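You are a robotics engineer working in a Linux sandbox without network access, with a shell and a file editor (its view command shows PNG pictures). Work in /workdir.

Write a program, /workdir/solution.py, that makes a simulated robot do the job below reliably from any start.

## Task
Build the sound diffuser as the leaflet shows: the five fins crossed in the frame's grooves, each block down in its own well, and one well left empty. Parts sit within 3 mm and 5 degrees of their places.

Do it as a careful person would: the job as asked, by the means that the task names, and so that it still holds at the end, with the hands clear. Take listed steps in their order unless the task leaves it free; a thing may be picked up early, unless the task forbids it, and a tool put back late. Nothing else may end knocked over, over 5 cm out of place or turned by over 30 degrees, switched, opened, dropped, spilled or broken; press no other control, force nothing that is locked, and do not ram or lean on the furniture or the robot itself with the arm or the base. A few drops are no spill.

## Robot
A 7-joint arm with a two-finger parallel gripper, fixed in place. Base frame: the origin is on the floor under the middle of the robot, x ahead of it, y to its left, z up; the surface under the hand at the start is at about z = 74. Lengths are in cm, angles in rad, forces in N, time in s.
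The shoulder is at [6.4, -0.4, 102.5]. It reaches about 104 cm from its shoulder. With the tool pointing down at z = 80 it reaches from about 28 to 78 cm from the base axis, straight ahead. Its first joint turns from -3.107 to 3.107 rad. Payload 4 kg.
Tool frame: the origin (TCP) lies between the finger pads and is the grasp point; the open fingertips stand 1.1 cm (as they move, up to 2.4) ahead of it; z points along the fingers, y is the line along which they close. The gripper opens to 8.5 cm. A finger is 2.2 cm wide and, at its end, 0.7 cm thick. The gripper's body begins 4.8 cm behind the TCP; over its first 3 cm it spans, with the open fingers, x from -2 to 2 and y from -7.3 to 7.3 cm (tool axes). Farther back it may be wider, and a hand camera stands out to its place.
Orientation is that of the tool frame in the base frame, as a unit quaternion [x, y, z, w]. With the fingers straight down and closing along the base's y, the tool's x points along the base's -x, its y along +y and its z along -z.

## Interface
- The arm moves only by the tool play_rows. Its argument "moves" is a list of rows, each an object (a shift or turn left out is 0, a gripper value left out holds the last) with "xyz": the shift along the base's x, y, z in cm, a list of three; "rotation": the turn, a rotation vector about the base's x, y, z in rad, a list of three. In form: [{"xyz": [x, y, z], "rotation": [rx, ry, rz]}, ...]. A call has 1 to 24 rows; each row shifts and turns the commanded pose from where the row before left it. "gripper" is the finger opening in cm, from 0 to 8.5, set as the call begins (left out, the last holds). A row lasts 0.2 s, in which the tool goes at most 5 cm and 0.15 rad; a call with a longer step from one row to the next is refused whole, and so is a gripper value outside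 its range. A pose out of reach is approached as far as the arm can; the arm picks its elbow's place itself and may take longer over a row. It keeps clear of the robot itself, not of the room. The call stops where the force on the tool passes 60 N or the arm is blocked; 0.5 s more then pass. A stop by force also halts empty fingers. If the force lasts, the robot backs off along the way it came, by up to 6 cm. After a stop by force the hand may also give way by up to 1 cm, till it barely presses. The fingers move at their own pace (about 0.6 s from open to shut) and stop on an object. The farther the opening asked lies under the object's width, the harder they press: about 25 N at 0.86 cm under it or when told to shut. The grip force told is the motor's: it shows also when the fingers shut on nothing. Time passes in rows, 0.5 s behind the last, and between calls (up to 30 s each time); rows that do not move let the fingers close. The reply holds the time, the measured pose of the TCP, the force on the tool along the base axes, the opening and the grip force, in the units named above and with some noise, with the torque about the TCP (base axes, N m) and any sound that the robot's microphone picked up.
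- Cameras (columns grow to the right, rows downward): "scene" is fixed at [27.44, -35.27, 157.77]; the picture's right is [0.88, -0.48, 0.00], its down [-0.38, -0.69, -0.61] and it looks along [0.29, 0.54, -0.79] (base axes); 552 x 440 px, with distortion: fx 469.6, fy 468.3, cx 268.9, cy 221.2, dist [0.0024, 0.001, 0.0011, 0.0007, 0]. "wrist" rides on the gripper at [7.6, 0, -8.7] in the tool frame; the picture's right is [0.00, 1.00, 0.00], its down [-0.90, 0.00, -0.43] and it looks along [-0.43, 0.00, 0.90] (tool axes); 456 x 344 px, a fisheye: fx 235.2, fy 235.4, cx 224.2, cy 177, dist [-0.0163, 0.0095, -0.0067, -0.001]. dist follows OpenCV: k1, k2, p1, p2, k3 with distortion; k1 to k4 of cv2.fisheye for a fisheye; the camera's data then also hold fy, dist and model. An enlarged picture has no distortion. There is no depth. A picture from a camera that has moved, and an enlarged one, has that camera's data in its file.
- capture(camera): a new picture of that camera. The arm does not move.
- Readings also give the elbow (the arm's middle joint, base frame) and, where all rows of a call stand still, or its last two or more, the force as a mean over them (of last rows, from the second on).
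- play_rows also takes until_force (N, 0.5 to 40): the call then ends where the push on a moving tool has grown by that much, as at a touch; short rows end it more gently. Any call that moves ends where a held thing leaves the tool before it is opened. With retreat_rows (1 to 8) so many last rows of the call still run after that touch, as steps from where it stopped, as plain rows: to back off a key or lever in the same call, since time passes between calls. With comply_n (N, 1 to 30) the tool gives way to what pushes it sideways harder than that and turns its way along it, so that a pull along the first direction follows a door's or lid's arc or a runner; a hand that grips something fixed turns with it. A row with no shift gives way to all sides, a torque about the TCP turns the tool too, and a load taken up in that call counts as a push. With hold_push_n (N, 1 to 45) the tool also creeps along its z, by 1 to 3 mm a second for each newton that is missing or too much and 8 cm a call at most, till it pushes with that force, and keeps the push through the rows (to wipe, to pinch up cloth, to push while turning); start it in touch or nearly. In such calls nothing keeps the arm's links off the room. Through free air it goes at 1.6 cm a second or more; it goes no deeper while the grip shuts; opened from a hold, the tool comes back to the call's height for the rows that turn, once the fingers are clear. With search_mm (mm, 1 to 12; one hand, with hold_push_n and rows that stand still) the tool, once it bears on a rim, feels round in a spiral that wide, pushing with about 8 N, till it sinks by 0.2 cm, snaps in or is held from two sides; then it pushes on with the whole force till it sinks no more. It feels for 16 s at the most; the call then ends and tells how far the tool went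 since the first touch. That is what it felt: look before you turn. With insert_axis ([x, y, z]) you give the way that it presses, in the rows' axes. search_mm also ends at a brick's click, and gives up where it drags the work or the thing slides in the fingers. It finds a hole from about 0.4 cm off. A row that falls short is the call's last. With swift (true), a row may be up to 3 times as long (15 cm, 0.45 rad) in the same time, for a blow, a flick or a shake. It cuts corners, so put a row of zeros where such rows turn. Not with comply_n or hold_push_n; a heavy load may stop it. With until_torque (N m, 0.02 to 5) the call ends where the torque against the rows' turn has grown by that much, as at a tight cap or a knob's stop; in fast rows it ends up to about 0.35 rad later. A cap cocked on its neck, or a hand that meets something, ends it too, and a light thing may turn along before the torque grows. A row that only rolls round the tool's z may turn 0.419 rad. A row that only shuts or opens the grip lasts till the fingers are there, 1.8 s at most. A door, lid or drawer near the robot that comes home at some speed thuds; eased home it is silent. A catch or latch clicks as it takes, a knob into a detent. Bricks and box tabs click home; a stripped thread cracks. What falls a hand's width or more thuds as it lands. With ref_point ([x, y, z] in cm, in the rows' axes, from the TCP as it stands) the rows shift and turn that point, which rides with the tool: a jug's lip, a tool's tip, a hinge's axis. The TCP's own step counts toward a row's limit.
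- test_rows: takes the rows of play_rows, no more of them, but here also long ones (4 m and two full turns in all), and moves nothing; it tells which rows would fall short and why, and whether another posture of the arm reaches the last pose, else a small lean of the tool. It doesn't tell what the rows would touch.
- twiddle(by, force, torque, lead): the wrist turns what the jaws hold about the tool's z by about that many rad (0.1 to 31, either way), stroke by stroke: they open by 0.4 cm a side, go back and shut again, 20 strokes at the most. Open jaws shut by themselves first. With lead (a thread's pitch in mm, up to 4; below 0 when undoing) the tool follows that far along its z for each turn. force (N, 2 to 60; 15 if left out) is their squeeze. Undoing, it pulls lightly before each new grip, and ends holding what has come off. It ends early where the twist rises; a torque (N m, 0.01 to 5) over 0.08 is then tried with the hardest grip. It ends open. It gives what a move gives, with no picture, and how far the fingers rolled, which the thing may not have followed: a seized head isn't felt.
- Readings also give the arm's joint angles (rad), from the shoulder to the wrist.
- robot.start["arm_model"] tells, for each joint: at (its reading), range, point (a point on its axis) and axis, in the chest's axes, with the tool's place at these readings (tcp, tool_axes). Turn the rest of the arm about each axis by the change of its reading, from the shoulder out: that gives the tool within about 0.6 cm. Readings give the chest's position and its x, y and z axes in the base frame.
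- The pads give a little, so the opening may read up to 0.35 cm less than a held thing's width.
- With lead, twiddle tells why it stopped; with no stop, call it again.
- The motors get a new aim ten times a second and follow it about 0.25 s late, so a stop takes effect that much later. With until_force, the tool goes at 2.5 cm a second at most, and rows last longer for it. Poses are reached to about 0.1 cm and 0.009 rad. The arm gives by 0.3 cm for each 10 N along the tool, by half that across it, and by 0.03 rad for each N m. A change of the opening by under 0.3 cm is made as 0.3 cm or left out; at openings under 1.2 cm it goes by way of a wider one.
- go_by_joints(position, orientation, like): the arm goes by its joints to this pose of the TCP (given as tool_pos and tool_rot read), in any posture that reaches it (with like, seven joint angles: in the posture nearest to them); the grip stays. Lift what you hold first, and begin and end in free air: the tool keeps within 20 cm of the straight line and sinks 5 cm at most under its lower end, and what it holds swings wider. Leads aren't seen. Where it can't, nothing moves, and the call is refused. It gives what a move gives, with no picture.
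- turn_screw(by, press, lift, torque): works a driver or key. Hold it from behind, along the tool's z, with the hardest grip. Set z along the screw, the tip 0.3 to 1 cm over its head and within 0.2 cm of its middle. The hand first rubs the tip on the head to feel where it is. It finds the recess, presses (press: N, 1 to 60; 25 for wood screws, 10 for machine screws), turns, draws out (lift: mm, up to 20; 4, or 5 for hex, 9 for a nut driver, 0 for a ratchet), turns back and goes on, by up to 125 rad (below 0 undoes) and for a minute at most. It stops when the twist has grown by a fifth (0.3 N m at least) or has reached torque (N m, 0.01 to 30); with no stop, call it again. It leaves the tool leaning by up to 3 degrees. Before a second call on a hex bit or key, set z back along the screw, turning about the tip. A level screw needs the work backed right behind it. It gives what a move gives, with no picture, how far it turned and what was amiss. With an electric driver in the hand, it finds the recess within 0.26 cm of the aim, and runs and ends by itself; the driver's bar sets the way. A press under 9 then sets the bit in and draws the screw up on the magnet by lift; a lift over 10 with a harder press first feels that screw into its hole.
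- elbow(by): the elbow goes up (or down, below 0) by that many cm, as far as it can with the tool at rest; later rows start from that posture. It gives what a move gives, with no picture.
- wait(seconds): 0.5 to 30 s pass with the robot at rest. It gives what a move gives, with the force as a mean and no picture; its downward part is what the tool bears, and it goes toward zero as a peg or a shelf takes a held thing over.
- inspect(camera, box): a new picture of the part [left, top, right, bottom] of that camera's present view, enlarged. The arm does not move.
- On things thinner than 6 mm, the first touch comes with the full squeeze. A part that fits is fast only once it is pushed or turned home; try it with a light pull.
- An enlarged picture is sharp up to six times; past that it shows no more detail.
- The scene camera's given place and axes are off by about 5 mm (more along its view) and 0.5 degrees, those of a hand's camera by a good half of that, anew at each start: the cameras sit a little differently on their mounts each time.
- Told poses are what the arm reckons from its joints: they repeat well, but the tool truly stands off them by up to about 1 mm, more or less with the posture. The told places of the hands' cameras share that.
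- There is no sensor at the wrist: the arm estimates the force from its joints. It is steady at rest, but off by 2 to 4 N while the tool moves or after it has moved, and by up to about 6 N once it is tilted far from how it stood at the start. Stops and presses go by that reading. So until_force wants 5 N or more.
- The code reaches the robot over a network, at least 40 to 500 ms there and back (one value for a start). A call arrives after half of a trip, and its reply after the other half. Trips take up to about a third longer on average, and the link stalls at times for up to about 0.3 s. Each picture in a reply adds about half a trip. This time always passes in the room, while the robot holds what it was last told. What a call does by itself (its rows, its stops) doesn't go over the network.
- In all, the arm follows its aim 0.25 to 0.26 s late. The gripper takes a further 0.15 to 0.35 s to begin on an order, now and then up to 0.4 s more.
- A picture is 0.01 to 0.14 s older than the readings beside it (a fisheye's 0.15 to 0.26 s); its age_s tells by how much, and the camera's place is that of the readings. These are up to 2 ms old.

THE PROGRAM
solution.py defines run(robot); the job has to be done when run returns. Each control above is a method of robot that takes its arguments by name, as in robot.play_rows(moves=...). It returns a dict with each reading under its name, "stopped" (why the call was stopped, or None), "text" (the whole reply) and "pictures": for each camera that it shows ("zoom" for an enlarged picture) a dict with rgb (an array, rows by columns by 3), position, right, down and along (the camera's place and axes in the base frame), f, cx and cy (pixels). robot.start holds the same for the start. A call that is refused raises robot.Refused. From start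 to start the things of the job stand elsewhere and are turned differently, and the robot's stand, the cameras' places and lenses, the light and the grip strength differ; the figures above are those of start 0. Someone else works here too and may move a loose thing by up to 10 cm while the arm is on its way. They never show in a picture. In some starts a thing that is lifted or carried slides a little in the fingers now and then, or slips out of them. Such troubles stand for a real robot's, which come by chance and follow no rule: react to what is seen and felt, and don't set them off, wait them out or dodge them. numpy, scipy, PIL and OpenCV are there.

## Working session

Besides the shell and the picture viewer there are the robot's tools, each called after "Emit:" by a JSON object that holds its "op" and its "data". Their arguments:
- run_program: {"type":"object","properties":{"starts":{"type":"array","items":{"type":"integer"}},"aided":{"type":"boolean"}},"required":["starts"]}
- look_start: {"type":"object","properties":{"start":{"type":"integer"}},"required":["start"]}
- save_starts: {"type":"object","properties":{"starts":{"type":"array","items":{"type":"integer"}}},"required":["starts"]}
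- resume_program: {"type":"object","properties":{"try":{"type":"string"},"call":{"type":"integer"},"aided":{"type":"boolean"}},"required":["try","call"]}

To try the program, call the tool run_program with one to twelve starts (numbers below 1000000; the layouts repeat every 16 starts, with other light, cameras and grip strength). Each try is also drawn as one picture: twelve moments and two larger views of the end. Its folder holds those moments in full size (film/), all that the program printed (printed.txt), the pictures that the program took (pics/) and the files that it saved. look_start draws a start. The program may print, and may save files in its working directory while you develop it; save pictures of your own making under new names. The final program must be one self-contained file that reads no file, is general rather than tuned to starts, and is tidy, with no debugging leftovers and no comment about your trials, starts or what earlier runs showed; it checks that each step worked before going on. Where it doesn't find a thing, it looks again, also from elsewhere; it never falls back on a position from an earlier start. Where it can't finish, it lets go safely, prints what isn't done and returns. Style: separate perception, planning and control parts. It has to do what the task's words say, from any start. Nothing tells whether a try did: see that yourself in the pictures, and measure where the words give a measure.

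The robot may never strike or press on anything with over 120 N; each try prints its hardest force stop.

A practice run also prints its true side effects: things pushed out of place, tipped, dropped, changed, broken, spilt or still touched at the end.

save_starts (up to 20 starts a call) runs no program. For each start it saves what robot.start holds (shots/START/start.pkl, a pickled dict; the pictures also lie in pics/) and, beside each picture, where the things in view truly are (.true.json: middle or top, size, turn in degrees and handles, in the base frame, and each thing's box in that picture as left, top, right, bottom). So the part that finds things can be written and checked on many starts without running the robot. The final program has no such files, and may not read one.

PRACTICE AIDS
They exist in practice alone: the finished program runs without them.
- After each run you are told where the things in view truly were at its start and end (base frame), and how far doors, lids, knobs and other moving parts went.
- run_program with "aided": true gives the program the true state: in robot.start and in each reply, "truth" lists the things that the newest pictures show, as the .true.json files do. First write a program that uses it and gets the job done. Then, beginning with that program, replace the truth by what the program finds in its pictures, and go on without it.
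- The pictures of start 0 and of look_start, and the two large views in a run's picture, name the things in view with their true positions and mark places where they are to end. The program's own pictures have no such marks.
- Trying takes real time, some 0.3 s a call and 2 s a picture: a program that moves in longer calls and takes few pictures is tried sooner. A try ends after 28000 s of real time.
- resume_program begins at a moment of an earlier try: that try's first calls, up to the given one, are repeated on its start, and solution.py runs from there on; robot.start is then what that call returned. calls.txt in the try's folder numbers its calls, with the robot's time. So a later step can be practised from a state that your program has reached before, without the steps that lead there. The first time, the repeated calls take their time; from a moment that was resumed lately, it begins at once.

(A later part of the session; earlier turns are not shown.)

```bash
cd /workdir; python3 -c "
import cv2,numpy as np
d='runs/003_start0/pics/'
def L(n,s=(900,720)): return cv2.resize(cv2.imread(d+n+'.png'),s,interpolation=cv2.INTER_CUBIC)
cv2.imwrite('pics/a.png',np.vstack([np.hstack([L('001_zoom'),L('002_zoom')]),np.hstack([L('003_zoom'),L('006_zoom')])]))
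cv2.imwrite('pics/b.png',np.hstack([L('009_wrist',(912,688)),L('011_wrist',(912,688))]))
"
```

```text
(no output)
```

View /workdir/pics/a.png

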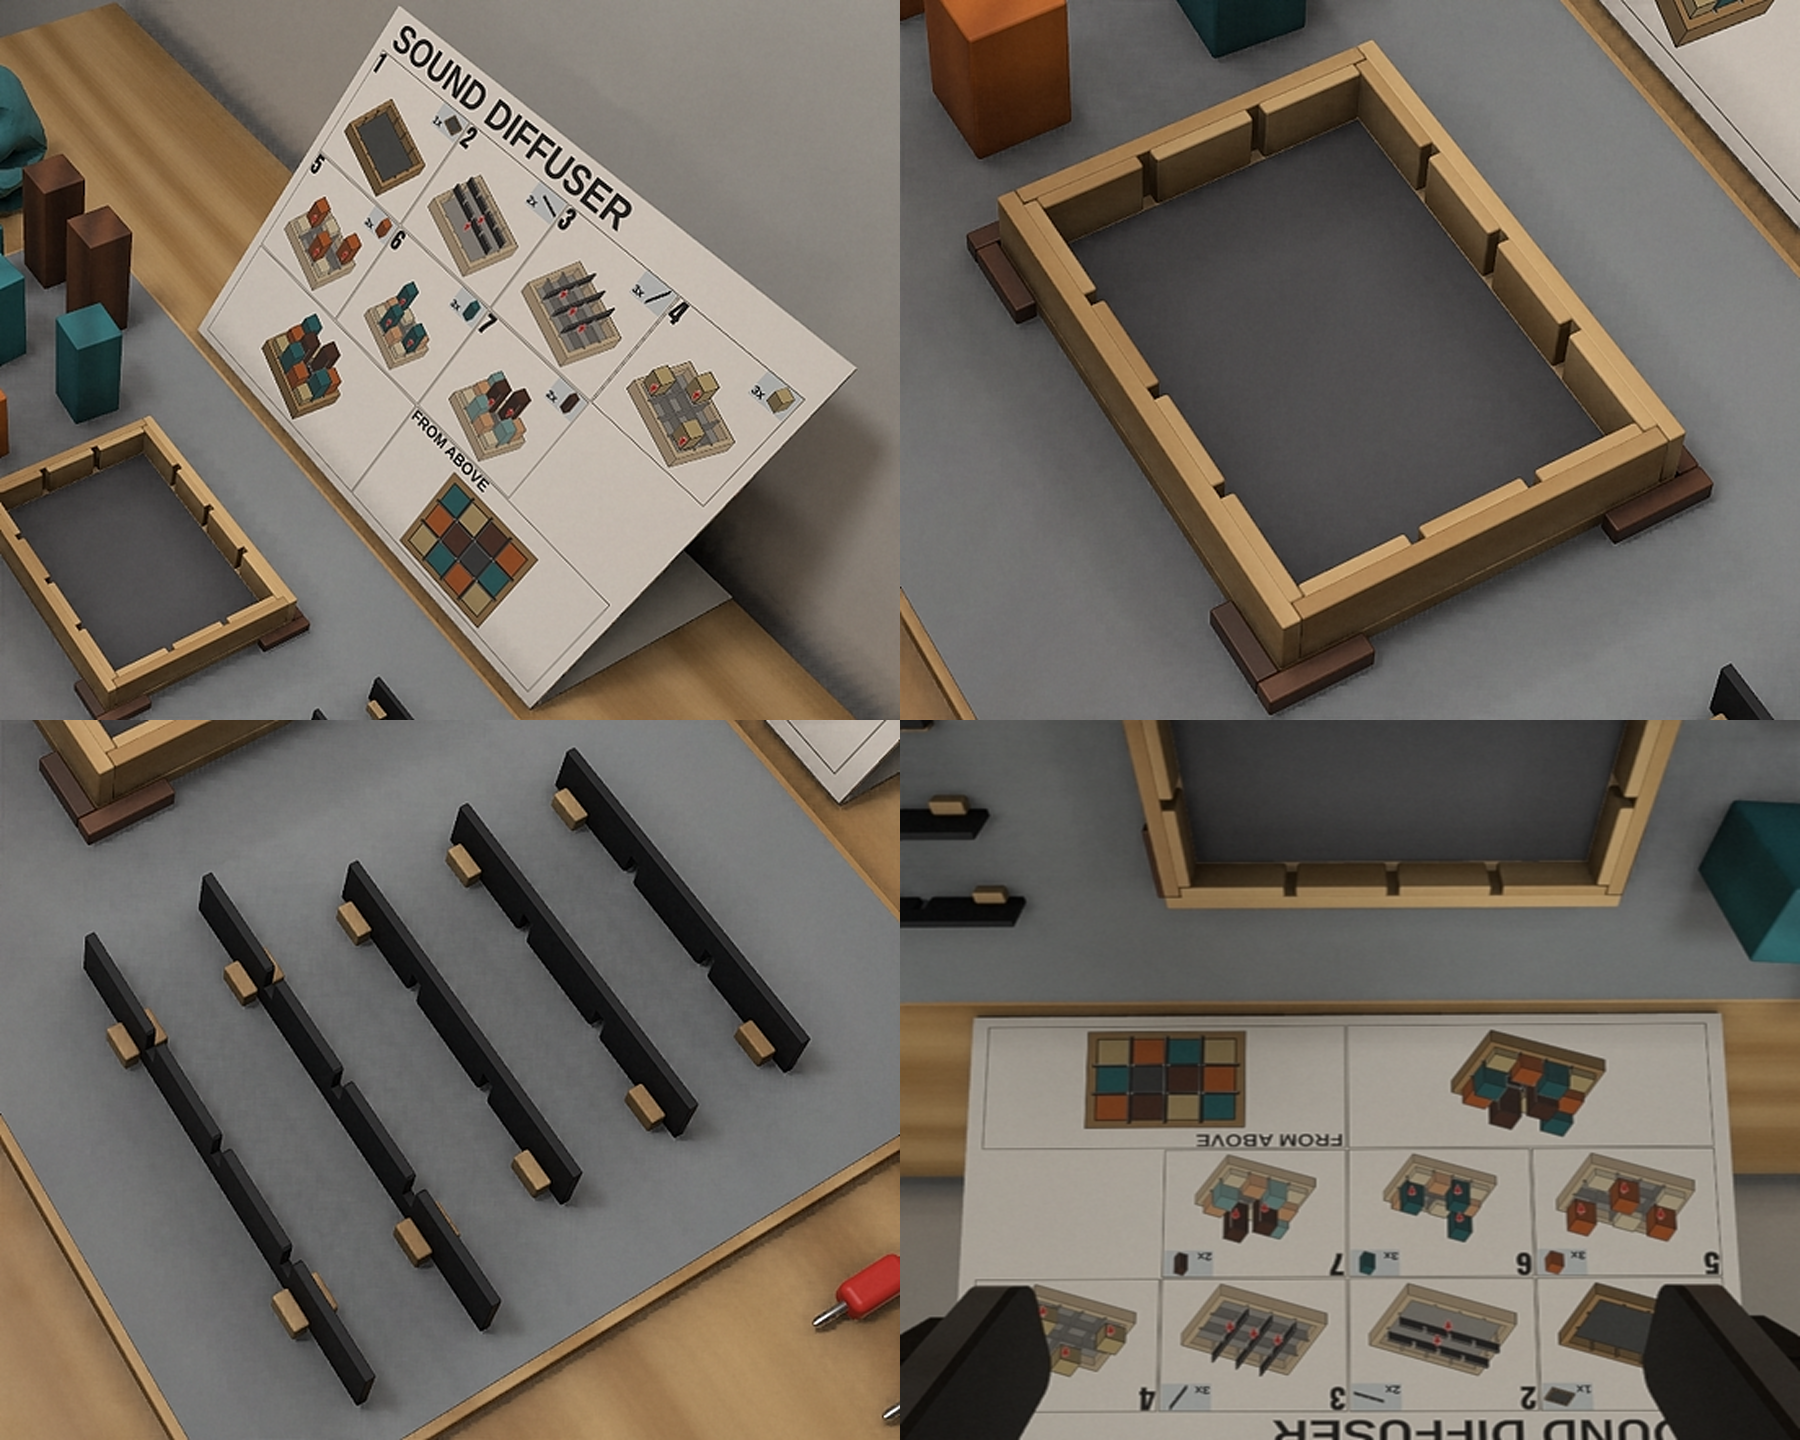

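View /workdir/pics/b.png

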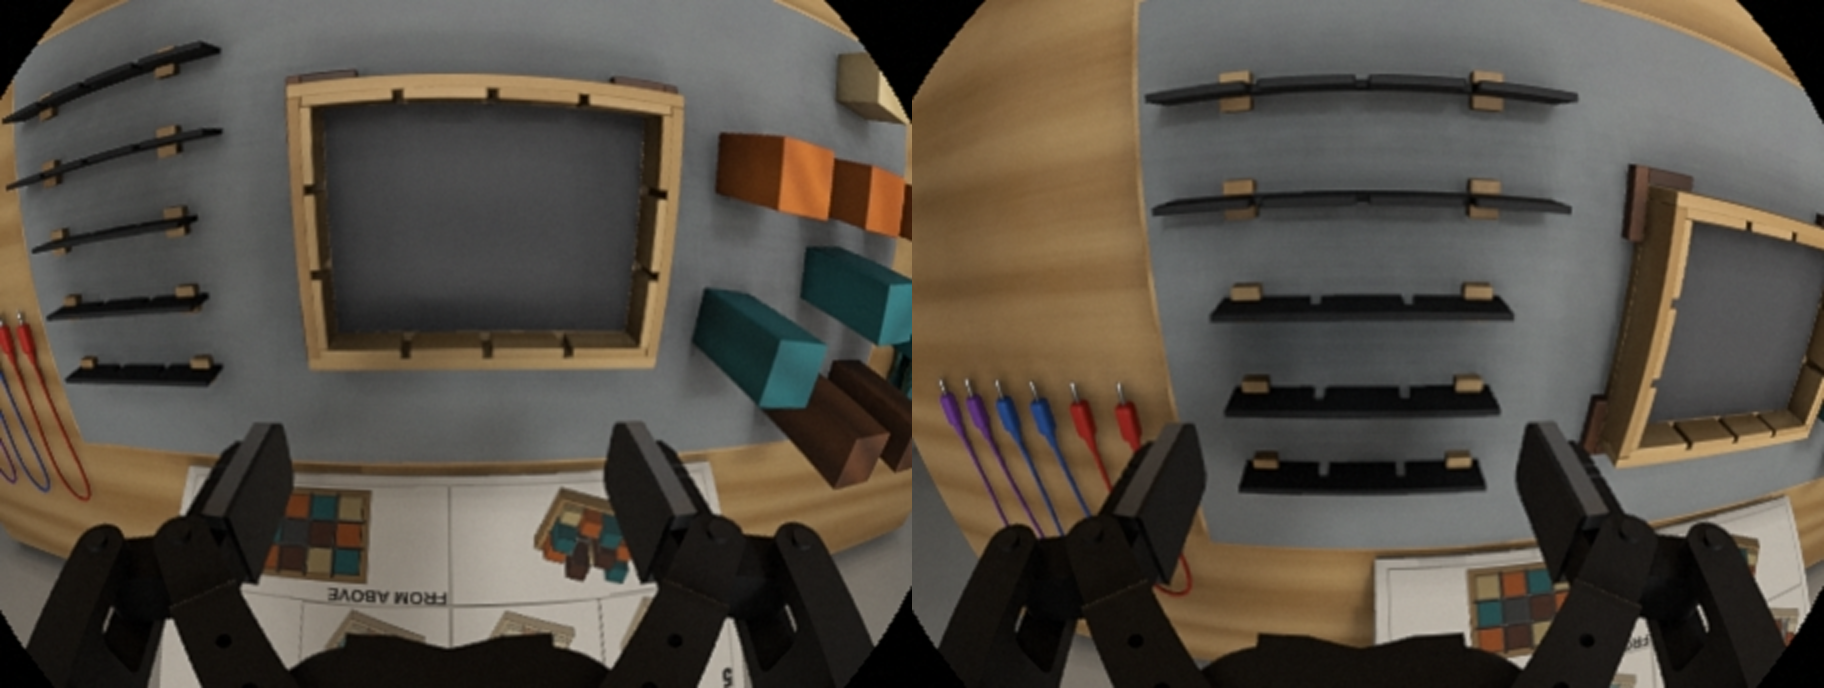

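View /workdir/runs/003_start0/film.png

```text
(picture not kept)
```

```bash
cd /workdir; python3 -c "
import pickle,numpy as np
np.set_printoptions(precision=3,suppress=True,linewidth=200)
from scipy.spatial.transform import Rotation as Rot
for i in range(16):
    d=pickle.load(open(f'shots/{i}/start.pkl','rb'))
    w=d['pictures']['wrist']; s=d['pictures']['scene']
    R=Rot.from_quat(d['tool_rot']).as_matrix()
    print(i,w['rgb'].shape,w['f'],w['cx'],w['cy'],R.T@(w['position']-d['tool_pos']),R.T@w['along'],s['rgb'].shape,s['f'],np.array(d['joint angles']))
"; python3 -c "import torch" ; python3 -c "import numba"; python3 -c "import mujoco"; python3 -c "import sklearn";python3 -c "import matplotlib"; python3 -V; free -g
```

```text
0 (344, 456, 3) 235.2 224.2 177.0 [ 7.58  -0.015 -8.71 ] [-0.43   0.     0.903] (440, 552, 3) 469.6 [ 0.752  0.264 -0.058  1.525  0.016  1.351  2.332]
1 (344, 456, 3) 235.2 224.2 177.0 [ 7.565 -0.02  -8.68 ] [-0.429 -0.002  0.904] (440, 552, 3) 479.6 [ 0.386  0.469 -0.286  1.316  0.133  1.374  2.477]
2 (344, 456, 3) 235.2 224.2 177.0 [ 7.667 -0.005 -8.705] [-0.43   0.001  0.903] (440, 552, 3) 434.8 [-0.864  0.445  0.033  1.421 -0.014  1.278 -2.241]
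3 (344, 456, 3) 235.2 224.2 177.0 [ 7.617 -0.035 -8.675] [-0.431 -0.001  0.902] (440, 552, 3) 437.3 [ 0.082  0.236  0.641  1.478 -0.14   1.475 -2.58 ]
4 (344, 456, 3) 235.2 224.2 177.0 [ 7.603  0.008 -8.675] [-0.43  -0.001  0.903] (440, 552, 3) 603.6 [ 0.915  0.588  1.585  1.422 -0.593  1.7   -2.555]
5 (344, 456, 3) 235.2 224.2 177.0 [ 7.64  0.03 -8.68] [-0.431 -0.001  0.902] (440, 552, 3) 506.2 [ 0.857  0.227 -0.096  1.452  0.021  1.464  2.189]
6 (344, 456, 3) 235.2 224.2 177.0 [ 7.633  0.05  -8.665] [-0.431  0.002  0.903] (440, 552, 3) 603.6 [-0.517  0.428 -1.206  1.412  0.398  1.567  2.484]
7 (344, 456, 3) 235.2 224.2 177.0 [ 7.68  0.04 -8.69] [-0.431 -0.001  0.902] (440, 552, 3) 480.4 [ 0.723  0.262 -0.066  1.525  0.017  1.354  2.351]
8 (344, 456, 3) 235.2 224.2 177.0 [ 7.68   0.055 -8.7  ] [-0.431 -0.001  0.902] (440, 552, 3) 603.6 [ 0.091  0.255  0.581  1.609 -0.143  1.321 -2.63 ]
9 (344, 456, 3) 235.2 224.2 177.0 [ 7.68  0.01 -8.68] [-0.43  -0.001  0.903] (440, 552, 3) 514.2 [-0.991  0.442  0.075  1.466 -0.033  1.236 -2.072]
10 (344, 456, 3) 235.2 224.2 177.0 [ 7.553  0.017 -8.705] [-0.43  -0.     0.903] (440, 552, 3) 603.6 [ 0.387  0.295 -0.284  1.381  0.082  1.477  2.471]
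11 (344, 456, 3) 235.2 224.2 177.0 [ 7.68 -0.01 -8.66] [-0.432 -0.001  0.902] (440, 552, 3) 603.6 [ 2.173 -0.661  1.41   1.618  0.653  1.63   2.384]
12 (344, 456, 3) 235.2 224.2 177.0 [ 7.59 -0.02 -8.7 ] [-0.43   0.001  0.903] (440, 552, 3) 522.0 [ 0.344  0.257 -0.391  1.401  0.098  1.501  2.412]
13 (344, 456, 3) 235.2 224.2 177.0 [ 7.623 -0.02  -8.705] [-0.43  -0.002  0.903] (440, 552, 3) 450.1 [-0.51   0.492 -0.948  1.588  0.414  1.274  2.639]
14 (344, 456, 3) 235.2 224.2 177.0 [ 7.647  0.035 -8.695] [-0.433  0.001  0.902] (440, 552, 3) 511.0 [ 2.222 -0.805  1.344  1.564  0.791  1.738  2.335]
15 (344, 456, 3) 235.2 224.2 177.0 [ 7.583  0.02  -8.695] [-0.429  0.     0.903] (440, 552, 3) 496.4 [-0.037  0.243 -0.661  1.489  0.15   1.461  2.513]
Python 3.13.15
               total        used        free      shared  buff/cache   available
Mem:               3           0           3           0           0           3
Swap:              0           0           0Traceback (most recent call last):
  File "<string>", line 1, in <module>
    import torch
ModuleNotFoundError: No module named 'torch'
Traceback (most recent call last):
  File "<string>", line 1, in <module>
    import numba
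ModuleNotFoundError: No module named 'numba'
Traceback (most recent call last):
  File "<string>", line 1, in <module>
    import sklearn
ModuleNotFoundError: No module named 'sklearn'
Traceback (most recent call last):
  File "<string>", line 1, in <module>
    import matplotlib
ModuleNotFoundError: No module named 'matplotlib'
```

```bash
cd /workdir; cat > solution.py <<'E'
import numpy as np, pickle, time
from scipy.spatial.transform import Rotation as Rot
np.set_printoptions(precision=3,suppress=True,linewidth=200)
LOG=[]
def down(psi,tilt=0):
    return Rot.from_euler('z',psi)*Rot.from_euler('y',tilt)*Rot.from_quat([1,0,0,0])
def goto(robot, r, pos, R, **kw):
    p0=np.array(r['tool_pos']); R0=Rot.from_quat(r['tool_rot'])
    d=np.array(pos)-p0; w=(R*R0.inv()).as_rotvec()
    n=int(max(1,np.ceil(np.linalg.norm(d)/4),np.ceil(np.linalg.norm(w)/0.14)))
    rows=[dict(xyz=list(d/n),rotation=list(w/n))]*n+[dict(xyz=[0,0,0])]*2
    while rows:
        r=robot.play_rows(moves=rows[:24],**kw); rows=rows[24:]
    print('goto',pos,r['tool_pos'],(Rot.from_quat(r['tool_rot'])*R.inv()).as_rotvec(),r['joint angles'],r['stopped'],r['contact_force'])
    return r
def pic(robot,r,box=None):
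    z=robot.inspect(camera='wrist',box=box) if box else robot.capture(camera='wrist')
    p=list(z['pictures'].values())[0]
    R=Rot.from_quat(r['tool_rot']).as_matrix()
    print('  pic',[k for k in z if k!='pictures'],p['rgb'].shape,p['f'],p['cx'],p['cy'],p['position'],R.T@(p['position']-r['tool_pos']),R.T@p['along'],R.T@p['right'])
    LOG.append((p,{k:v for k,v in r.items() if k!='pictures'}))
def run(robot):
    r=robot.start
    r=goto(robot,r,[58,12,100],down(np.pi*0.75))
    r=goto(robot,r,[62,12,90],down(np.pi/2))
    for i in range(3):
        r=robot.wait(seconds=0.5); print(r['tool_pos'],r['tool_rot'],r['contact_force'],r['joint angles']); pic(robot,r)
    for d in ([.02,0,0],[.02,0,0],[.02,0,0],[-.02,0,0],[-.02,0,0],[.1,0,0],[-.1,0,0],[0,.05,0],[0,.05,0],[0,-.05,0],[0,0,-.5],[0,0,-.5],[0,0,1]):
        r=robot.play_rows(moves=[dict(xyz=d)]); print(d,r['tool_pos'],r['tool_rot'],r['contact_force'],r['clock'])
    for w in ([0,0,.003],[0,0,.003],[0,0,-.003],[.003,0,0],[.003,0,0],[-.003,0,0],[0,0,.02],[0,0,-.02]):
        r=robot.play_rows(moves=[dict(rotation=w)]); print(w,r['tool_pos'],r['tool_rot'],r['contact_force'],r['clock'])
    for psi,pos,t in ((np.pi/2,[62,15,90],0),(np.pi/4,[63,14,90],0),(0,[64,12,90],0),(-np.pi/2,[62,8,90],0),(-np.pi/2,[62,10,88],-.4),(-np.pi*.75,[58,10,90],0)):
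        r=goto(robot,r,pos,down(psi,t))
        pic(robot,r,[110,10,340,240])
        for b in ([120,20,230,130],[220,20,330,130],[120,110,230,220],[220,110,330,220]): pic(robot,r,b)
    r=goto(robot,r,[60,-8,88],down(-np.pi/2))
    pic(robot,r,[80,10,380,240]);pic(robot,r,[0,0,456,344]);pic(robot,r,[180,80,260,160])
    pickle.dump(LOG,open('log.pkl','wb'))
E
```

```text
(no output)
```

Emit:
{"op": "run_program", "data": {"starts": [0]}}

```text
start 0: the program ran to its end; ended at 53 s after 69 calls; force stops 0; side effects: none; picture: runs/004_start0/film.png
truly, at the start (base frame, cm): long fin middle [49.7, -10.0, 76.2], turned -90.0 degrees; long fin middle [54.7, -10.0, 76.2], turned -90.0 degrees; short fin middle [59.7, -10.0, 76.2], turned -90.0 degrees; short fin middle [64.7, -10.0, 76.2], turned -90.0 degrees; short fin middle [69.7, -10.0, 76.2], turned -90.0 degrees; cream block middle [41.1, 48.5, 76.7], turned 102.0 degrees; cream block middle [48.2, 40.6, 77.2], turned 84.0 degrees; cream block middle [41.2, 23.0, 76.3], turned 75.0 degrees; orange block middle [56.3, 45.0, 78.2], turned -90.0 degrees; orange block middle [56.3, 37.5, 78.2], turned -90.0 degrees; orange block middle [56.3, 30.0, 78.2], turned -90.0 degrees; teal block middle [63.9, 45.0, 79.2], turned -90.0 degrees; teal block middle [62.5, 38.8, 79.2], turned 6.0 degrees; teal block middle [66.3, 30.0, 79.2], turned -94.0 degrees; brown block middle [71.5, 45.0, 80.2], turned -90.0 degrees; brown block middle [71.5, 37.5, 80.2], turned -90.0 degrees
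truly, at the end (base frame, cm): long fin middle [49.7, -10.0, 76.2], turned -90.0 degrees; long fin middle [54.7, -10.0, 76.2], turned -90.0 degrees; short fin middle [59.7, -10.0, 76.2], turned -90.0 degrees; short fin middle [64.7, -10.0, 76.2], turned -90.0 degrees; short fin middle [69.7, -10.0, 76.2], turned -90.0 degrees; cream block middle [41.1, 48.5, 76.7], turned 102.0 degrees; cream block middle [48.2, 40.6, 77.2], turned 84.0 degrees; cream block middle [41.2, 23.0, 76.3], turned 75.0 degrees; orange block middle [56.3, 45.0, 78.2], turned -90.0 degrees; orange block middle [56.3, 37.5, 78.2], turned -90.0 degrees; orange block middle [56.3, 30.0, 78.2], turned -90.0 degrees; teal block middle [63.9, 45.0, 79.2], turned -90.0 degrees; teal block middle [62.5, 38.8, 79.2], turned 6.0 degrees; teal block middle [66.3, 30.0, 79.2], turned -94.0 degrees; brown block middle [71.5, 45.0, 80.2], turned -90.0 degrees; brown block middle [71.5, 37.5, 80.2], turned -90.0 degrees
 456, 3) 682.2 415.0 594.1 [62.    6.28 98.92] [ 7.697 -0.028 -8.673] [-0.431  0.001  0.902] [-0.     1.    -0.001]
  pic ['stopped', 'text', '2.89 times; it has an f, cx and cy of its own'] (456, 456, 3) 679.3 34.9 593.5 [62.    6.27 98.93] [ 7.711 -0.028 -8.678] [-0.431  0.     0.902] [-0.     1.    -0.001]
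  pic ['stopped', 'text', '3.75 times; it has an f, cx and cy of its own'] (456, 456, 3) 882.7 433.6 279.3 [62.    6.28 98.93] [ 7.701 -0.028 -8.682] [-0.431  0.     0.902] [-0.     1.    -0.001]
  pic ['stopped', 'text', '3.74 times; it has an f, cx and cy of its own'] (456, 456, 3) 878.9 16.0 279.3 [62.    6.28 98.92] [ 7.697 -0.028 -8.673] [-0.431  0.001  0.902] [-0.     1.    -0.001]
goto [58, 10, 90] [57.99, 10.02, 90.0] [-0.003  0.001  0.005] [0.806, 0.941, 1.267, 1.45, -0.895, 1.4, -1.868] None [0.7, 1.2, -0.3]
  pic ['stopped', 'text', '1.44 times; it has an f, cx and cy of its own'] (456, 456, 3) 338.7 225.8 342.5 [52.65  4.6  98.73] [ 7.631 -0.028 -8.71 ] [-0.429  0.     0.903] [-0.  1. -0.]
  pic ['stopped', 'text', '2.90 times; it has an f, cx and cy of its own'] (456, 456, 3) 682.2 415.0 594.1 [52.66  4.6  98.72] [ 7.624 -0.035 -8.7  ] [-0.429  0.     0.903] [-0.  1. -0.]
  pic ['stopped', 'text', '2.89 times; it has an f, cx and cy of its own'] (456, 456, 3) 679.3 34.9 593.5 [52.66  4.6  98.72] [ 7.624 -0.035 -8.7  ] [-0.429  0.     0.903] [-0.  1. -0.]
  pic ['stopped', 'text', '3.75 times; it has an f, cx and cy of its own'] (456, 456, 3) 882.7 433.6 279.3 [52.66  4.6  98.71] [ 7.624 -0.035 -8.69 ] [-0.429  0.     0.903] [-0.  1. -0.]
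  pic ['stopped', 'text', '3.74 times; it has an f, cx and cy of its own'] (456, 456, 3) 878.9 16.0 279.3 [52.66  4.6  98.71] [ 7.624 -0.035 -8.69 ] [-0.429  0.     0.903] [-0.  1. -0.]
goto [60, -8, 88] [59.96, -8.04, 88.02] [ 0.    -0.    -0.003] [0.386, 0.906, 1.07, 1.408, -0.799, 1.295, -0.84] None [1.5, 0.3, 0.1]
  pic ['stopped', 'text', '1.00 times; it has an f, cx and cy of its own'] (456, 456, 3) 234.9 214.5 318.5 [ 59.99 -15.68  96.71] [ 7.64  -0.052 -8.69 ] [-0.431  0.001  0.902] [-0.001  1.    -0.001]
  pic ['stopped', 'text', '0.45 times; it has an f, cx and cy of its own'] (456, 456, 3) 106.3 227.8 227.8 [ 59.98 -15.67  96.71] [ 7.63  -0.042 -8.69 ] [-0.431  0.001  0.902] [-0.001  1.    -0.001]
  pic ['stopped', 'text', '5.21 times; it has an f, cx and cy of its own'] (456, 456, 3) 1226.0 251.8 544.8 [ 59.98 -15.67  96.7 ] [ 7.63  -0.042 -8.68 ] [-0.431  0.001  0.902] [-0.001  1.    -0.001]
```

```bash
cd /workdir; ls runs/004_start0; grep -v "^  pic" runs/004_start0/printed.txt; head -8 runs/004_start0/printed.txt | grep pic | cut -c1-200; python3 -c "
import pickle,cv2,numpy as np
L=pickle.load(open('runs/004_start0/log.pkl','rb'))
ims=[L[i][0]['rgb'][...,::-1] for i in (3,4,5,6,7,13,14,15,23,33,34,35)]
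cv2.imwrite('pics/a.png',np.vstack([np.hstack(ims[i:i+4]) for i in (0,4,8)]))
"
```

```text
calls.txt
film
film.png
log.pkl
pics
printed.txt
solution.py
goto [58, 12, 100] [57.97, 11.97, 100.05] [-0.002  0.001 -0.   ] [0.339, 0.569, 0.204, 1.229, -0.11, 1.354, 2.213] None [0.6, 0.1, -0.8]
goto [62, 12, 90] [62.04, 12.01, 90.06] [0.    0.003 0.003] [0.405, 0.759, 0.382, 1.243, -0.281, 1.196, 1.559] None [1.1, 0.6, -0.7]
[62.03, 12.01, 90.08] [0.706, 0.708, -0.001, -0.001] [1.2, 0.6, -0.7] [0.405, 0.759, 0.382, 1.243, -0.281, 1.196, 1.559]
[62.03, 12.01, 90.07] [0.706, 0.708, -0.001, -0.001] [1.3, 0.6, -0.7] [0.405, 0.759, 0.382, 1.243, -0.281, 1.196, 1.559]
[62.03, 12.01, 90.07] [0.706, 0.708, -0.001, -0.001] [1.1, 0.6, -0.7] [0.405, 0.759, 0.382, 1.243, -0.281, 1.196, 1.559]
[0.02, 0, 0] [62.03, 12.01, 90.07] [0.706, 0.708, -0.001, -0.001] [1.2, 0.6, -0.8] 10.1
[0.02, 0, 0] [62.03, 12.01, 90.07] [0.706, 0.708, -0.001, -0.001] [1.2, 0.7, -0.8] 11.0
[0.02, 0, 0] [62.03, 12.01, 90.07] [0.706, 0.708, -0.001, -0.001] [1.2, 0.7, -0.7] 11.9
[-0.02, 0, 0] [62.03, 12.01, 90.07] [0.706, 0.708, -0.001, -0.001] [1.1, 0.6, -0.8] 12.8
[-0.02, 0, 0] [62.03, 12.01, 90.07] [0.706, 0.708, -0.001, -0.001] [1.2, 0.7, -0.7] 13.7
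[0.1, 0, 0] [62.18, 12.03, 90.07] [0.706, 0.708, -0.001, -0.001] [1.1, 0.1, -0.6] 14.5
[-0.1, 0, 0] [62.05, 12.0, 90.06] [0.706, 0.708, -0.001, -0.001] [1.3, 0.0, -0.4] 15.4
[0, 0.05, 0] [62.06, 12.0, 90.03] [0.706, 0.708, -0.001, -0.001] [1.2, 0.3, -0.7] 16.3
[0, 0.05, 0] [62.1, 12.11, 90.01] [0.706, 0.708, -0.001, -0.001] [1.9, 0.4, -0.5] 17.2
[0, -0.05, 0] [62.1, 12.09, 90.0] [0.706, 0.708, -0.001, -0.001] [1.9, 0.4, -0.5] 18.0
[0, 0, -0.5] [62.09, 12.09, 89.49] [0.707, 0.708, -0.001, -0.001] [1.6, -0.5, -0.4] 18.9
[0, 0, -0.5] [62.07, 12.07, 89.02] [0.707, 0.708, -0.001, -0.001] [1.0, -0.2, -0.7] 19.8
[0, 0, 1] [62.03, 12.06, 90.07] [0.706, 0.708, -0.001, -0.001] [1.9, 0.6, 0.9] 20.7
[0, 0, 0.003] [62.03, 12.07, 90.03] [0.706, 0.708, -0.001, -0.001] [1.8, 0.6, 0.8] 21.6
[0, 0, 0.003] [62.03, 12.07, 90.04] [0.706, 0.708, -0.001, -0.001] [1.8, 0.5, 0.9] 22.5
[0, 0, -0.003] [62.03, 12.07, 90.04] [0.706, 0.708, -0.001, -0.001] [1.8, 0.5, 0.9] 23.3
[0.003, 0, 0] [62.03, 12.07, 90.04] [0.706, 0.708, -0.001, -0.001] [1.8, 0.5, 0.9] 24.2
[0.003, 0, 0] [62.02, 12.06, 90.04] [0.707, 0.708, 0.002, -0.003] [1.8, 0.7, -0.1] 25.1
[-0.003, 0, 0] [62.02, 12.06, 90.04] [0.707, 0.708, 0.002, -0.003] [1.8, 0.5, -0.1] 25.9
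[0, 0, 0.02] [62.02, 12.04, 90.03] [0.7, 0.714, 0.003, -0.002] [1.2, 0.1, -0.3] 26.8
[0, 0, -0.02] [62.02, 12.07, 90.06] [0.706, 0.708, 0.002, -0.002] [0.3, -0.1, 0.5] 27.7
goto [62, 15, 90] [61.98, 15.05, 89.95] [-0.004 -0.004 -0.001] [0.449, 0.771, 0.37, 1.22, -0.271, 1.196, 1.492] None [0.4, 0.9, 1.5]
goto [63, 14, 90] [63.02, 13.94, 89.97] [-0.001  0.002 -0.001] [0.51, 0.817, 0.562, 1.185, -0.419, 1.253, 0.822] None [1.3, 2.2, 1.0]
goto [64, 12, 90] [64.04, 12.02, 90.11] [ 0.002 -0.002 -0.002] [0.543, 0.864, 0.742, 1.166, -0.562, 1.309, 0.154] None [0.6, 2.1, 1.0]
goto [62, 8, 90] [61.96, 8.05, 89.97] [0.    0.    0.003] [0.646, 0.918, 1.079, 1.299, -0.794, 1.37, -1.168] None [-0.3, 0.8, -0.1]
goto [62, 10, 88] [61.98, 10.01, 87.94] [ 0.002 -0.    -0.001] [0.857, 1.101, 1.206, 1.189, -0.599, 1.375, -1.433] None [-0.9, 0.8, 1.5]
goto [58, 10, 90] [57.99, 10.02, 90.0] [-0.003  0.001  0.005] [0.806, 0.941, 1.267, 1.45, -0.895, 1.4, -1.868] None [0.7, 1.2, -0.3]
goto [60, -8, 88] [59.96, -8.04, 88.02] [ 0.    -0.    -0.003] [0.386, 0.906, 1.07, 1.408, -0.799, 1.295, -0.84] None [1.5, 0.3, 0.1]
  pic ['stopped', 'text', 'taken'] (344, 456, 3) 235.2 224.2 177.0 [62.06 19.62 98.74] [ 7.61   0.027 -8.66 ] [-0.43  -0.001  0.903] [-0.     1.     0.002]
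  pic ['stopped', 'text', 'taken'] (344, 456, 3) 235.2 224.2 177.0 [62.06 19.62 98.74] [ 7.61   0.027 -8.67 ] [-0.43  -0.002  0.903] [-0.     1.     0.002]
  pic ['stopped', 'text', 'taken'] (344, 456, 3) 235.2 224.2 177.0 [62.06 19.62 98.74] [ 7.61   0.027 -8.67 ] [-0.43  -0.002  0.903] [-0.     1.     0.002]
```

View /workdir/pics/a.png

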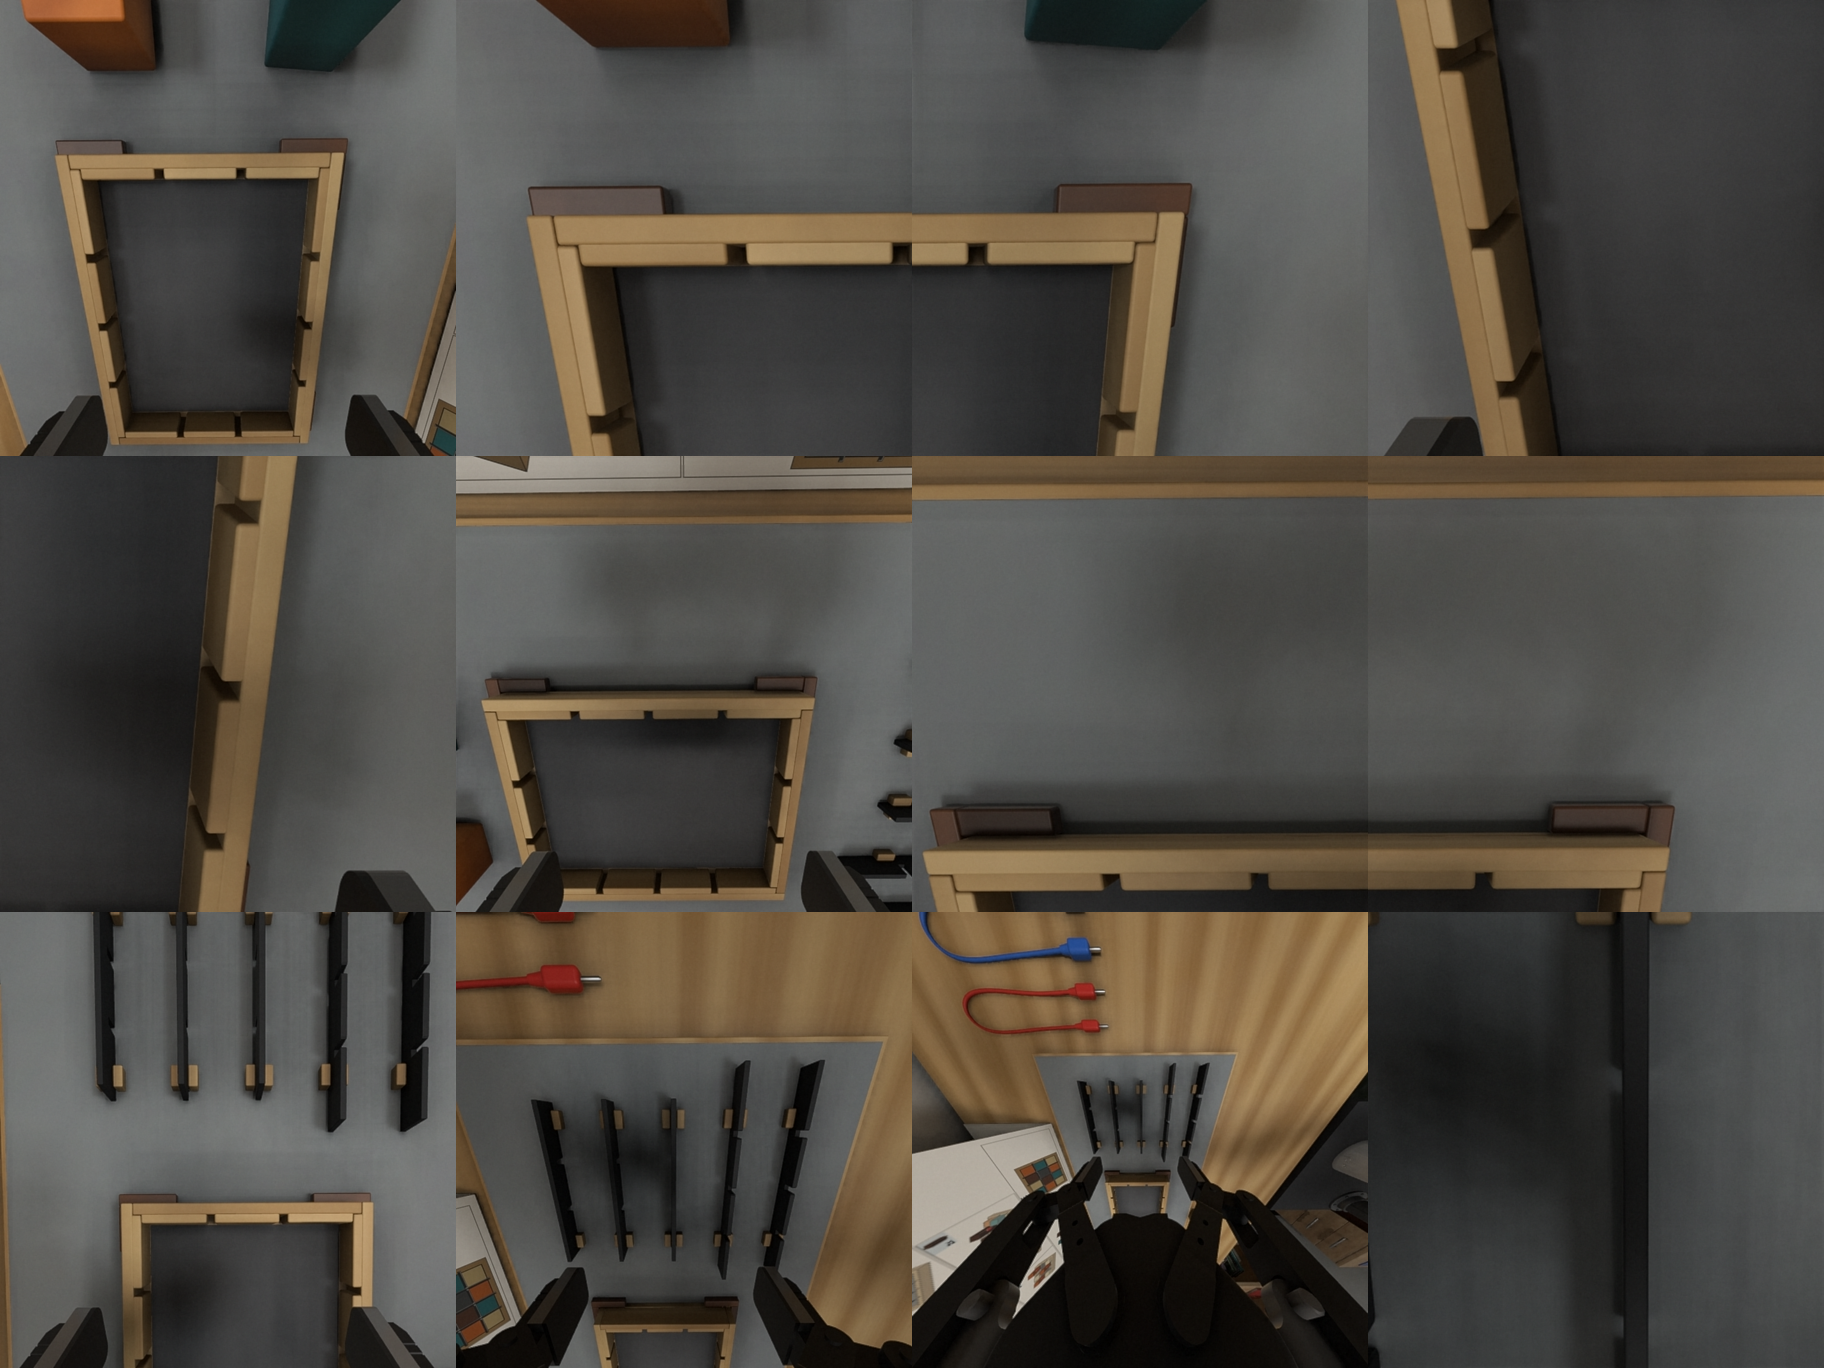

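```bash
mkdir -p /workdir/dev; cd /workdir/dev; cat > meas.py <<'E'
import pickle,cv2,numpy as np
from scipy.spatial.transform import Rotation as Rot
from scipy.ndimage import map_coordinates
from scipy.optimize import least_squares
np.set_printoptions(precision=3,suppress=True,linewidth=200)
L=pickle.load(open('../runs/004_start0/log.pkl','rb'))
def proj(p,P,d=np.zeros(6)):
    R=np.array([p['right'],p['down'],p['along']])
    q=(P-p['position'])@R.T
    q=(q-d[:3])@Rot.from_rotvec(d[3:]).as_matrix()
    return q[...,:2]/q[...,2:]*p['f']+[p['cx'],p['cy']]
def rect(p,z,x0,x1,y0,y1,s,d=np.zeros(6)):
    X,Y=np.meshgrid(np.arange(x0,x1,1/s),np.arange(y0,y1,1/s))
    uv=proj(p,np.dstack([X,Y,np.full_like(X,z)]),d).astype(np.float32)
    return cv2.remap(p['rgb'][...,::-1].copy(),uv[...,0],uv[...,1],cv2.INTER_CUBIC)
if __name__=='__main__':
    ims=[rect(L[i][0],78.1,50,70,0,24,22) for i in (3,13,18,28)]
    for im in ims:
        for k in range(0,24,2): cv2.line(im,(0,k*22),(8,k*22),(0,0,255)); cv2.line(im,(k*22,0),(k*22,8),(0,0,255))
    cv2.imwrite('../pics/a.png',np.hstack(ims))
E
python3 meas.py
```

```text
(no output)
```

View /workdir/pics/a.png

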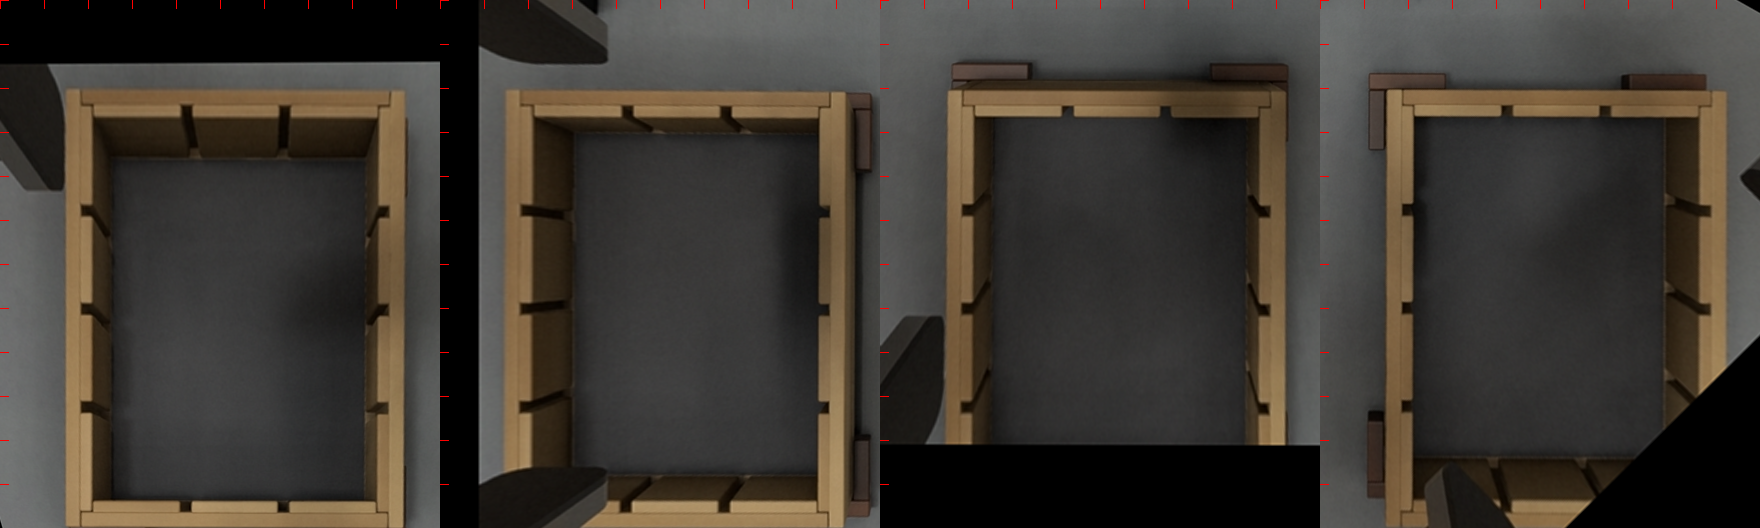

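```bash
cd /workdir; cat > solution.py <<'E'
import numpy as np, pickle, time
from scipy.spatial.transform import Rotation as Rot
np.set_printoptions(precision=3,suppress=True,linewidth=200)
LOG=[]
def unit(v): return np.array(v,float)/np.linalg.norm(v)
def hand(zdir,psi):
    z=unit(zdir); ax=np.cross([0,0,-1],z); s=np.linalg.norm(ax)
    sw=ax/s*np.arctan2(s,-z[2]) if s>1e-9 else np.zeros(3)
    return Rot.from_rotvec(sw)*Rot.from_euler('z',psi)*Rot.from_quat([1,0,0,0])
class A:
    def __init__(s,robot): s.robot=robot; s.r=robot.start
    def goto(s,pos,R,**kw):
        r=s.r
        p0=np.array(r['tool_pos']); R0=Rot.from_quat(r['tool_rot'])
        d=np.array(pos)-p0; w=(R*R0.inv()).as_rotvec()
        n=int(max(1,np.ceil(np.linalg.norm(d)/4),np.ceil(np.linalg.norm(w)/0.14)))
        rows=[dict(xyz=list(d/n),rotation=list(w/n))]*n+[dict(xyz=[0,0,0])]*2
        while rows:
            r=s.robot.play_rows(moves=rows[:24],**kw); rows=rows[24:]
        s.r=r
        print('goto',np.round(pos,1),np.array(r['tool_pos'])-pos,r['joint angles'],r['stopped'])
    def pic(s,tag,box=None,cam='wrist'):
        z=s.robot.inspect(camera=cam,box=box) if box else s.robot.capture(camera=cam)
        p=list(z['pictures'].values())[0]
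        LOG.append((tag,p,{k:v for k,v in s.r.items() if k!='pictures'},z.get('truth')))
    def eye(s,eye,target,psi):
        R=hand(np.array(target)-eye,psi)
        s.goto(np.array(eye)-R.apply([7.6,0,-8.7]),R)
def run(robot):
    a=A(robot); r=robot.start
    LOG.append(('scene0',r['pictures']['scene'],{k:v for k,v in r.items() if k!='pictures'},r['truth']))
    fins=[t['centre'] for t in r['truth'] if 'fin' in t['name']]
    F=np.array([max(f[0] for f in fins)-9,fins[0][1]+24,78.1])
    az=np.arctan2(F[1],F[0]-6)
    p=np.array([6+42*np.cos(az),42*np.sin(az),106])
    a.r=robot.go_by_joints(position=list(p),orientation=list(hand([0,0,-1],az).as_quat()),like=[-az,.3,0,1.45,0,1.4,0])
    print(a.r['text'])
    a.pic('home')
    for e,t,psi in (((4,0,24),(0,0,0),0),((0,9,22),(0,0,0),1.57),((-7,4,22),(0,0,0),2.3),((6,-4,21),(0,0,0),0),((0,-9,22),(0,0,0),-1.57),((-8,-8,19),(0,0,0),-2.3)):
        a.eye(F+e,F+t,psi+(az if abs(psi)>2 else 0)); a.pic('frame',[95,10,355,240])
    a.eye(F+(-2,-28,22),F+(-1,-24,0),-1.57); a.pic('fins',[85,10,365,240])
    a.eye(F+(-2,-6,32),F+(22,-4,6),-1.57); a.pic('leaflet')
    for e,t in (((-18,8,34),(-14,20,-3)),((-24,26,34),(-14,28,-3)),((-14,40,32),(-10,32,-3)),((2,36,32),(6,30,-3)),((-4,22,36),(-2,26,-3)),((8,14,32),(8,24,-3))):
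        E=F+e; azz=np.arctan2(E[1],E[0]-6)
        a.eye(E,F+t,azz); a.pic('blocks'); a.pic('blocksz',[75,0,375,250])
    a.goto(p,hand([0,0,-1],az)); a.pic('scene1',None,'scene')
    pickle.dump(LOG,open('log.pkl','wb'))
E
```

```text
(no output)
```

Emit:
{"op": "run_program", "data": {"starts": [10], "aided": true}}

```text
start 10: the program ran to its end; ended at 51 s after 38 calls; force stops 0; side effects: none; picture: runs/005_start10/film.png
truly, at the start (base frame, cm): long fin middle [49.7, -10.0, 76.2], turned -90.0 degrees; long fin middle [54.7, -10.0, 76.2], turned -90.0 degrees; short fin middle [59.7, -10.0, 76.2], turned -90.0 degrees; short fin middle [64.7, -10.0, 76.2], turned -90.0 degrees; short fin middle [69.7, -10.0, 76.2], turned -90.0 degrees; cream block middle [38.7, 49.3, 76.3], turned -154.0 degrees; cream block middle [42.6, 38.8, 77.0], turned 57.0 degrees; cream block middle [46.1, 21.1, 77.2], turned -119.0 degrees; orange block middle [56.3, 45.0, 78.2], turned -90.0 degrees; orange block middle [56.3, 37.5, 78.2], turned -90.0 degrees; orange block middle [56.3, 30.0, 78.2], turned -90.0 degrees; teal block middle [63.9, 45.0, 79.2], turned -90.0 degrees; teal block middle [65.5, 38.2, 79.2], turned -157.0 degrees; teal block middle [63.9, 30.0, 79.2], turned -90.0 degrees; brown block middle [71.9, 53.8, 78.9], turned 83.0 degrees; brown block middle [71.5, 37.5, 80.2], turned -90.0 degrees
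truly, at the end (base frame, cm): long fin middle [49.7, -10.0, 76.2], turned -90.0 degrees; long fin middle [54.7, -10.0, 76.2], turned -90.0 degrees; short fin middle [59.7, -10.0, 76.2], turned -90.0 degrees; short fin middle [64.7, -10.0, 76.2], turned -90.0 degrees; short fin middle [69.7, -10.0, 76.2], turned -90.0 degrees; cream block middle [38.7, 49.3, 76.3], turned -154.0 degrees; cream block middle [42.6, 38.8, 77.0], turned 57.0 degrees; cream block middle [46.1, 21.1, 77.2], turned -119.0 degrees; orange block middle [56.3, 45.0, 78.2], turned -90.0 degrees; orange block middle [56.3, 37.5, 78.2], turned -90.0 degrees; orange block middle [56.3, 30.0, 78.2], turned -90.0 degrees; teal block middle [63.9, 45.0, 79.2], turned -90.0 degrees; teal block middle [65.5, 38.2, 79.2], turned -157.0 degrees; teal block middle [63.9, 30.0, 79.2], turned -90.0 degrees; brown block middle [71.9, 53.8, 78.9], turned 83.0 degrees; brown block middle [71.5, 37.5, 80.2], turned -90.0 degrees
clock: 8.1
tool_pos: [46.69, 10.45, 106.0]
tool_rot: [0.992, 0.125, 0.0, -0.002]
contact_force: [-0.4, 2.0, 0.0]
torque: [-0.28, -0.04, 0.06]
opening: 8.51
grasp_force: 0.0
joint angles: [0.042, 0.284, -0.276, 1.491, 0.075, 1.377, -0.072]
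elbow: [17.61, -0.1, 142.89]
chest position: [0.01, 0.0, 102.48]
chest axes: [[1.0, 0.0, 0.0], [0.0, 1.0, 0.0], [0.0, 0.0, 1.0]]
goto [55.8 14.  94.8] [-0.043 -0.02  -0.038] [0.154, 0.702, -0.192, 1.189, 0.08, 1.424, -0.326] None
goto [60.7 12.7 94.9] [-0.004 -0.052  0.025] [0.232, 0.822, -0.41, 1.058, 0.62, 1.546, 0.927] None
goto [62.2 12.5 94.5] [0.022 0.06  0.06 ] [-0.017, 0.653, -0.648, 1.475, 0.798, 1.059, 1.676] None
goto [57.  11.4 92.9] [ 0.076  0.063 -0.025] [-0.019, 0.806, -0.251, 1.098, -0.045, 1.492, -0.173] None
goto [60.7 15.3 94.9] [-0.054 -0.038 -0.025] [0.086, 0.661, 0.044, 1.309, -0.452, 1.192, -1.447] None
goto [58.6 15.2 93.3] [ 0.014 -0.002  0.068] [0.133, 0.436, 0.049, 1.845, -0.716, 0.546, -1.578] None
goto [59.1 -5.  92.9] [-0.002 -0.052 -0.057] [-0.127, 0.614, 0.134, 1.405, -0.297, 1.14, -1.213] None
goto [ 64.4  16.1 104.1] [0.05  0.033 0.018] [0.695, 0.323, 0.44, 1.791, 0.08, 0.328, -1.958] None
goto [ 37.2  21.1 102. ] [ 0.02  -0.067  0.058] [-0.559, 0.113, -1.019, 1.944, -0.175, 0.909, 0.182] None
goto [ 34.5  34.5 102.2] [ 0.019  0.045 -0.033] [0.335, 0.353, -0.913, 1.698, 0.56, 1.127, -0.499] None
goto [ 43.   46.1 102.5] [ 0.018 -0.008  0.012] [0.808, 0.92, -0.712, 0.646, 0.738, 1.862, -0.258] None
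goto [ 58.   43.5 101.8] [-3.162  0.47   0.175] [0.82, 1.15, -0.585, 0.035, 0.798, 2.012, 0.016] None
goto [ 51.   32.5 104.7] [-0.056  0.034 -0.003] [0.173, 0.667, -0.881, 1.133, 0.48, 1.436, -0.328] None
goto [ 61.8  27.4 100.9] [ 0.049 -0.02  -0.083] [-0.009, 0.86, -0.89, 0.942, 0.412, 1.398, -0.23] None
goto [ 46.7  10.4 106. ] [-0.058 -0.014  0.09 ] [-0.367, 0.394, -0.909, 1.477, 0.314, 1.421, -0.304] None
```

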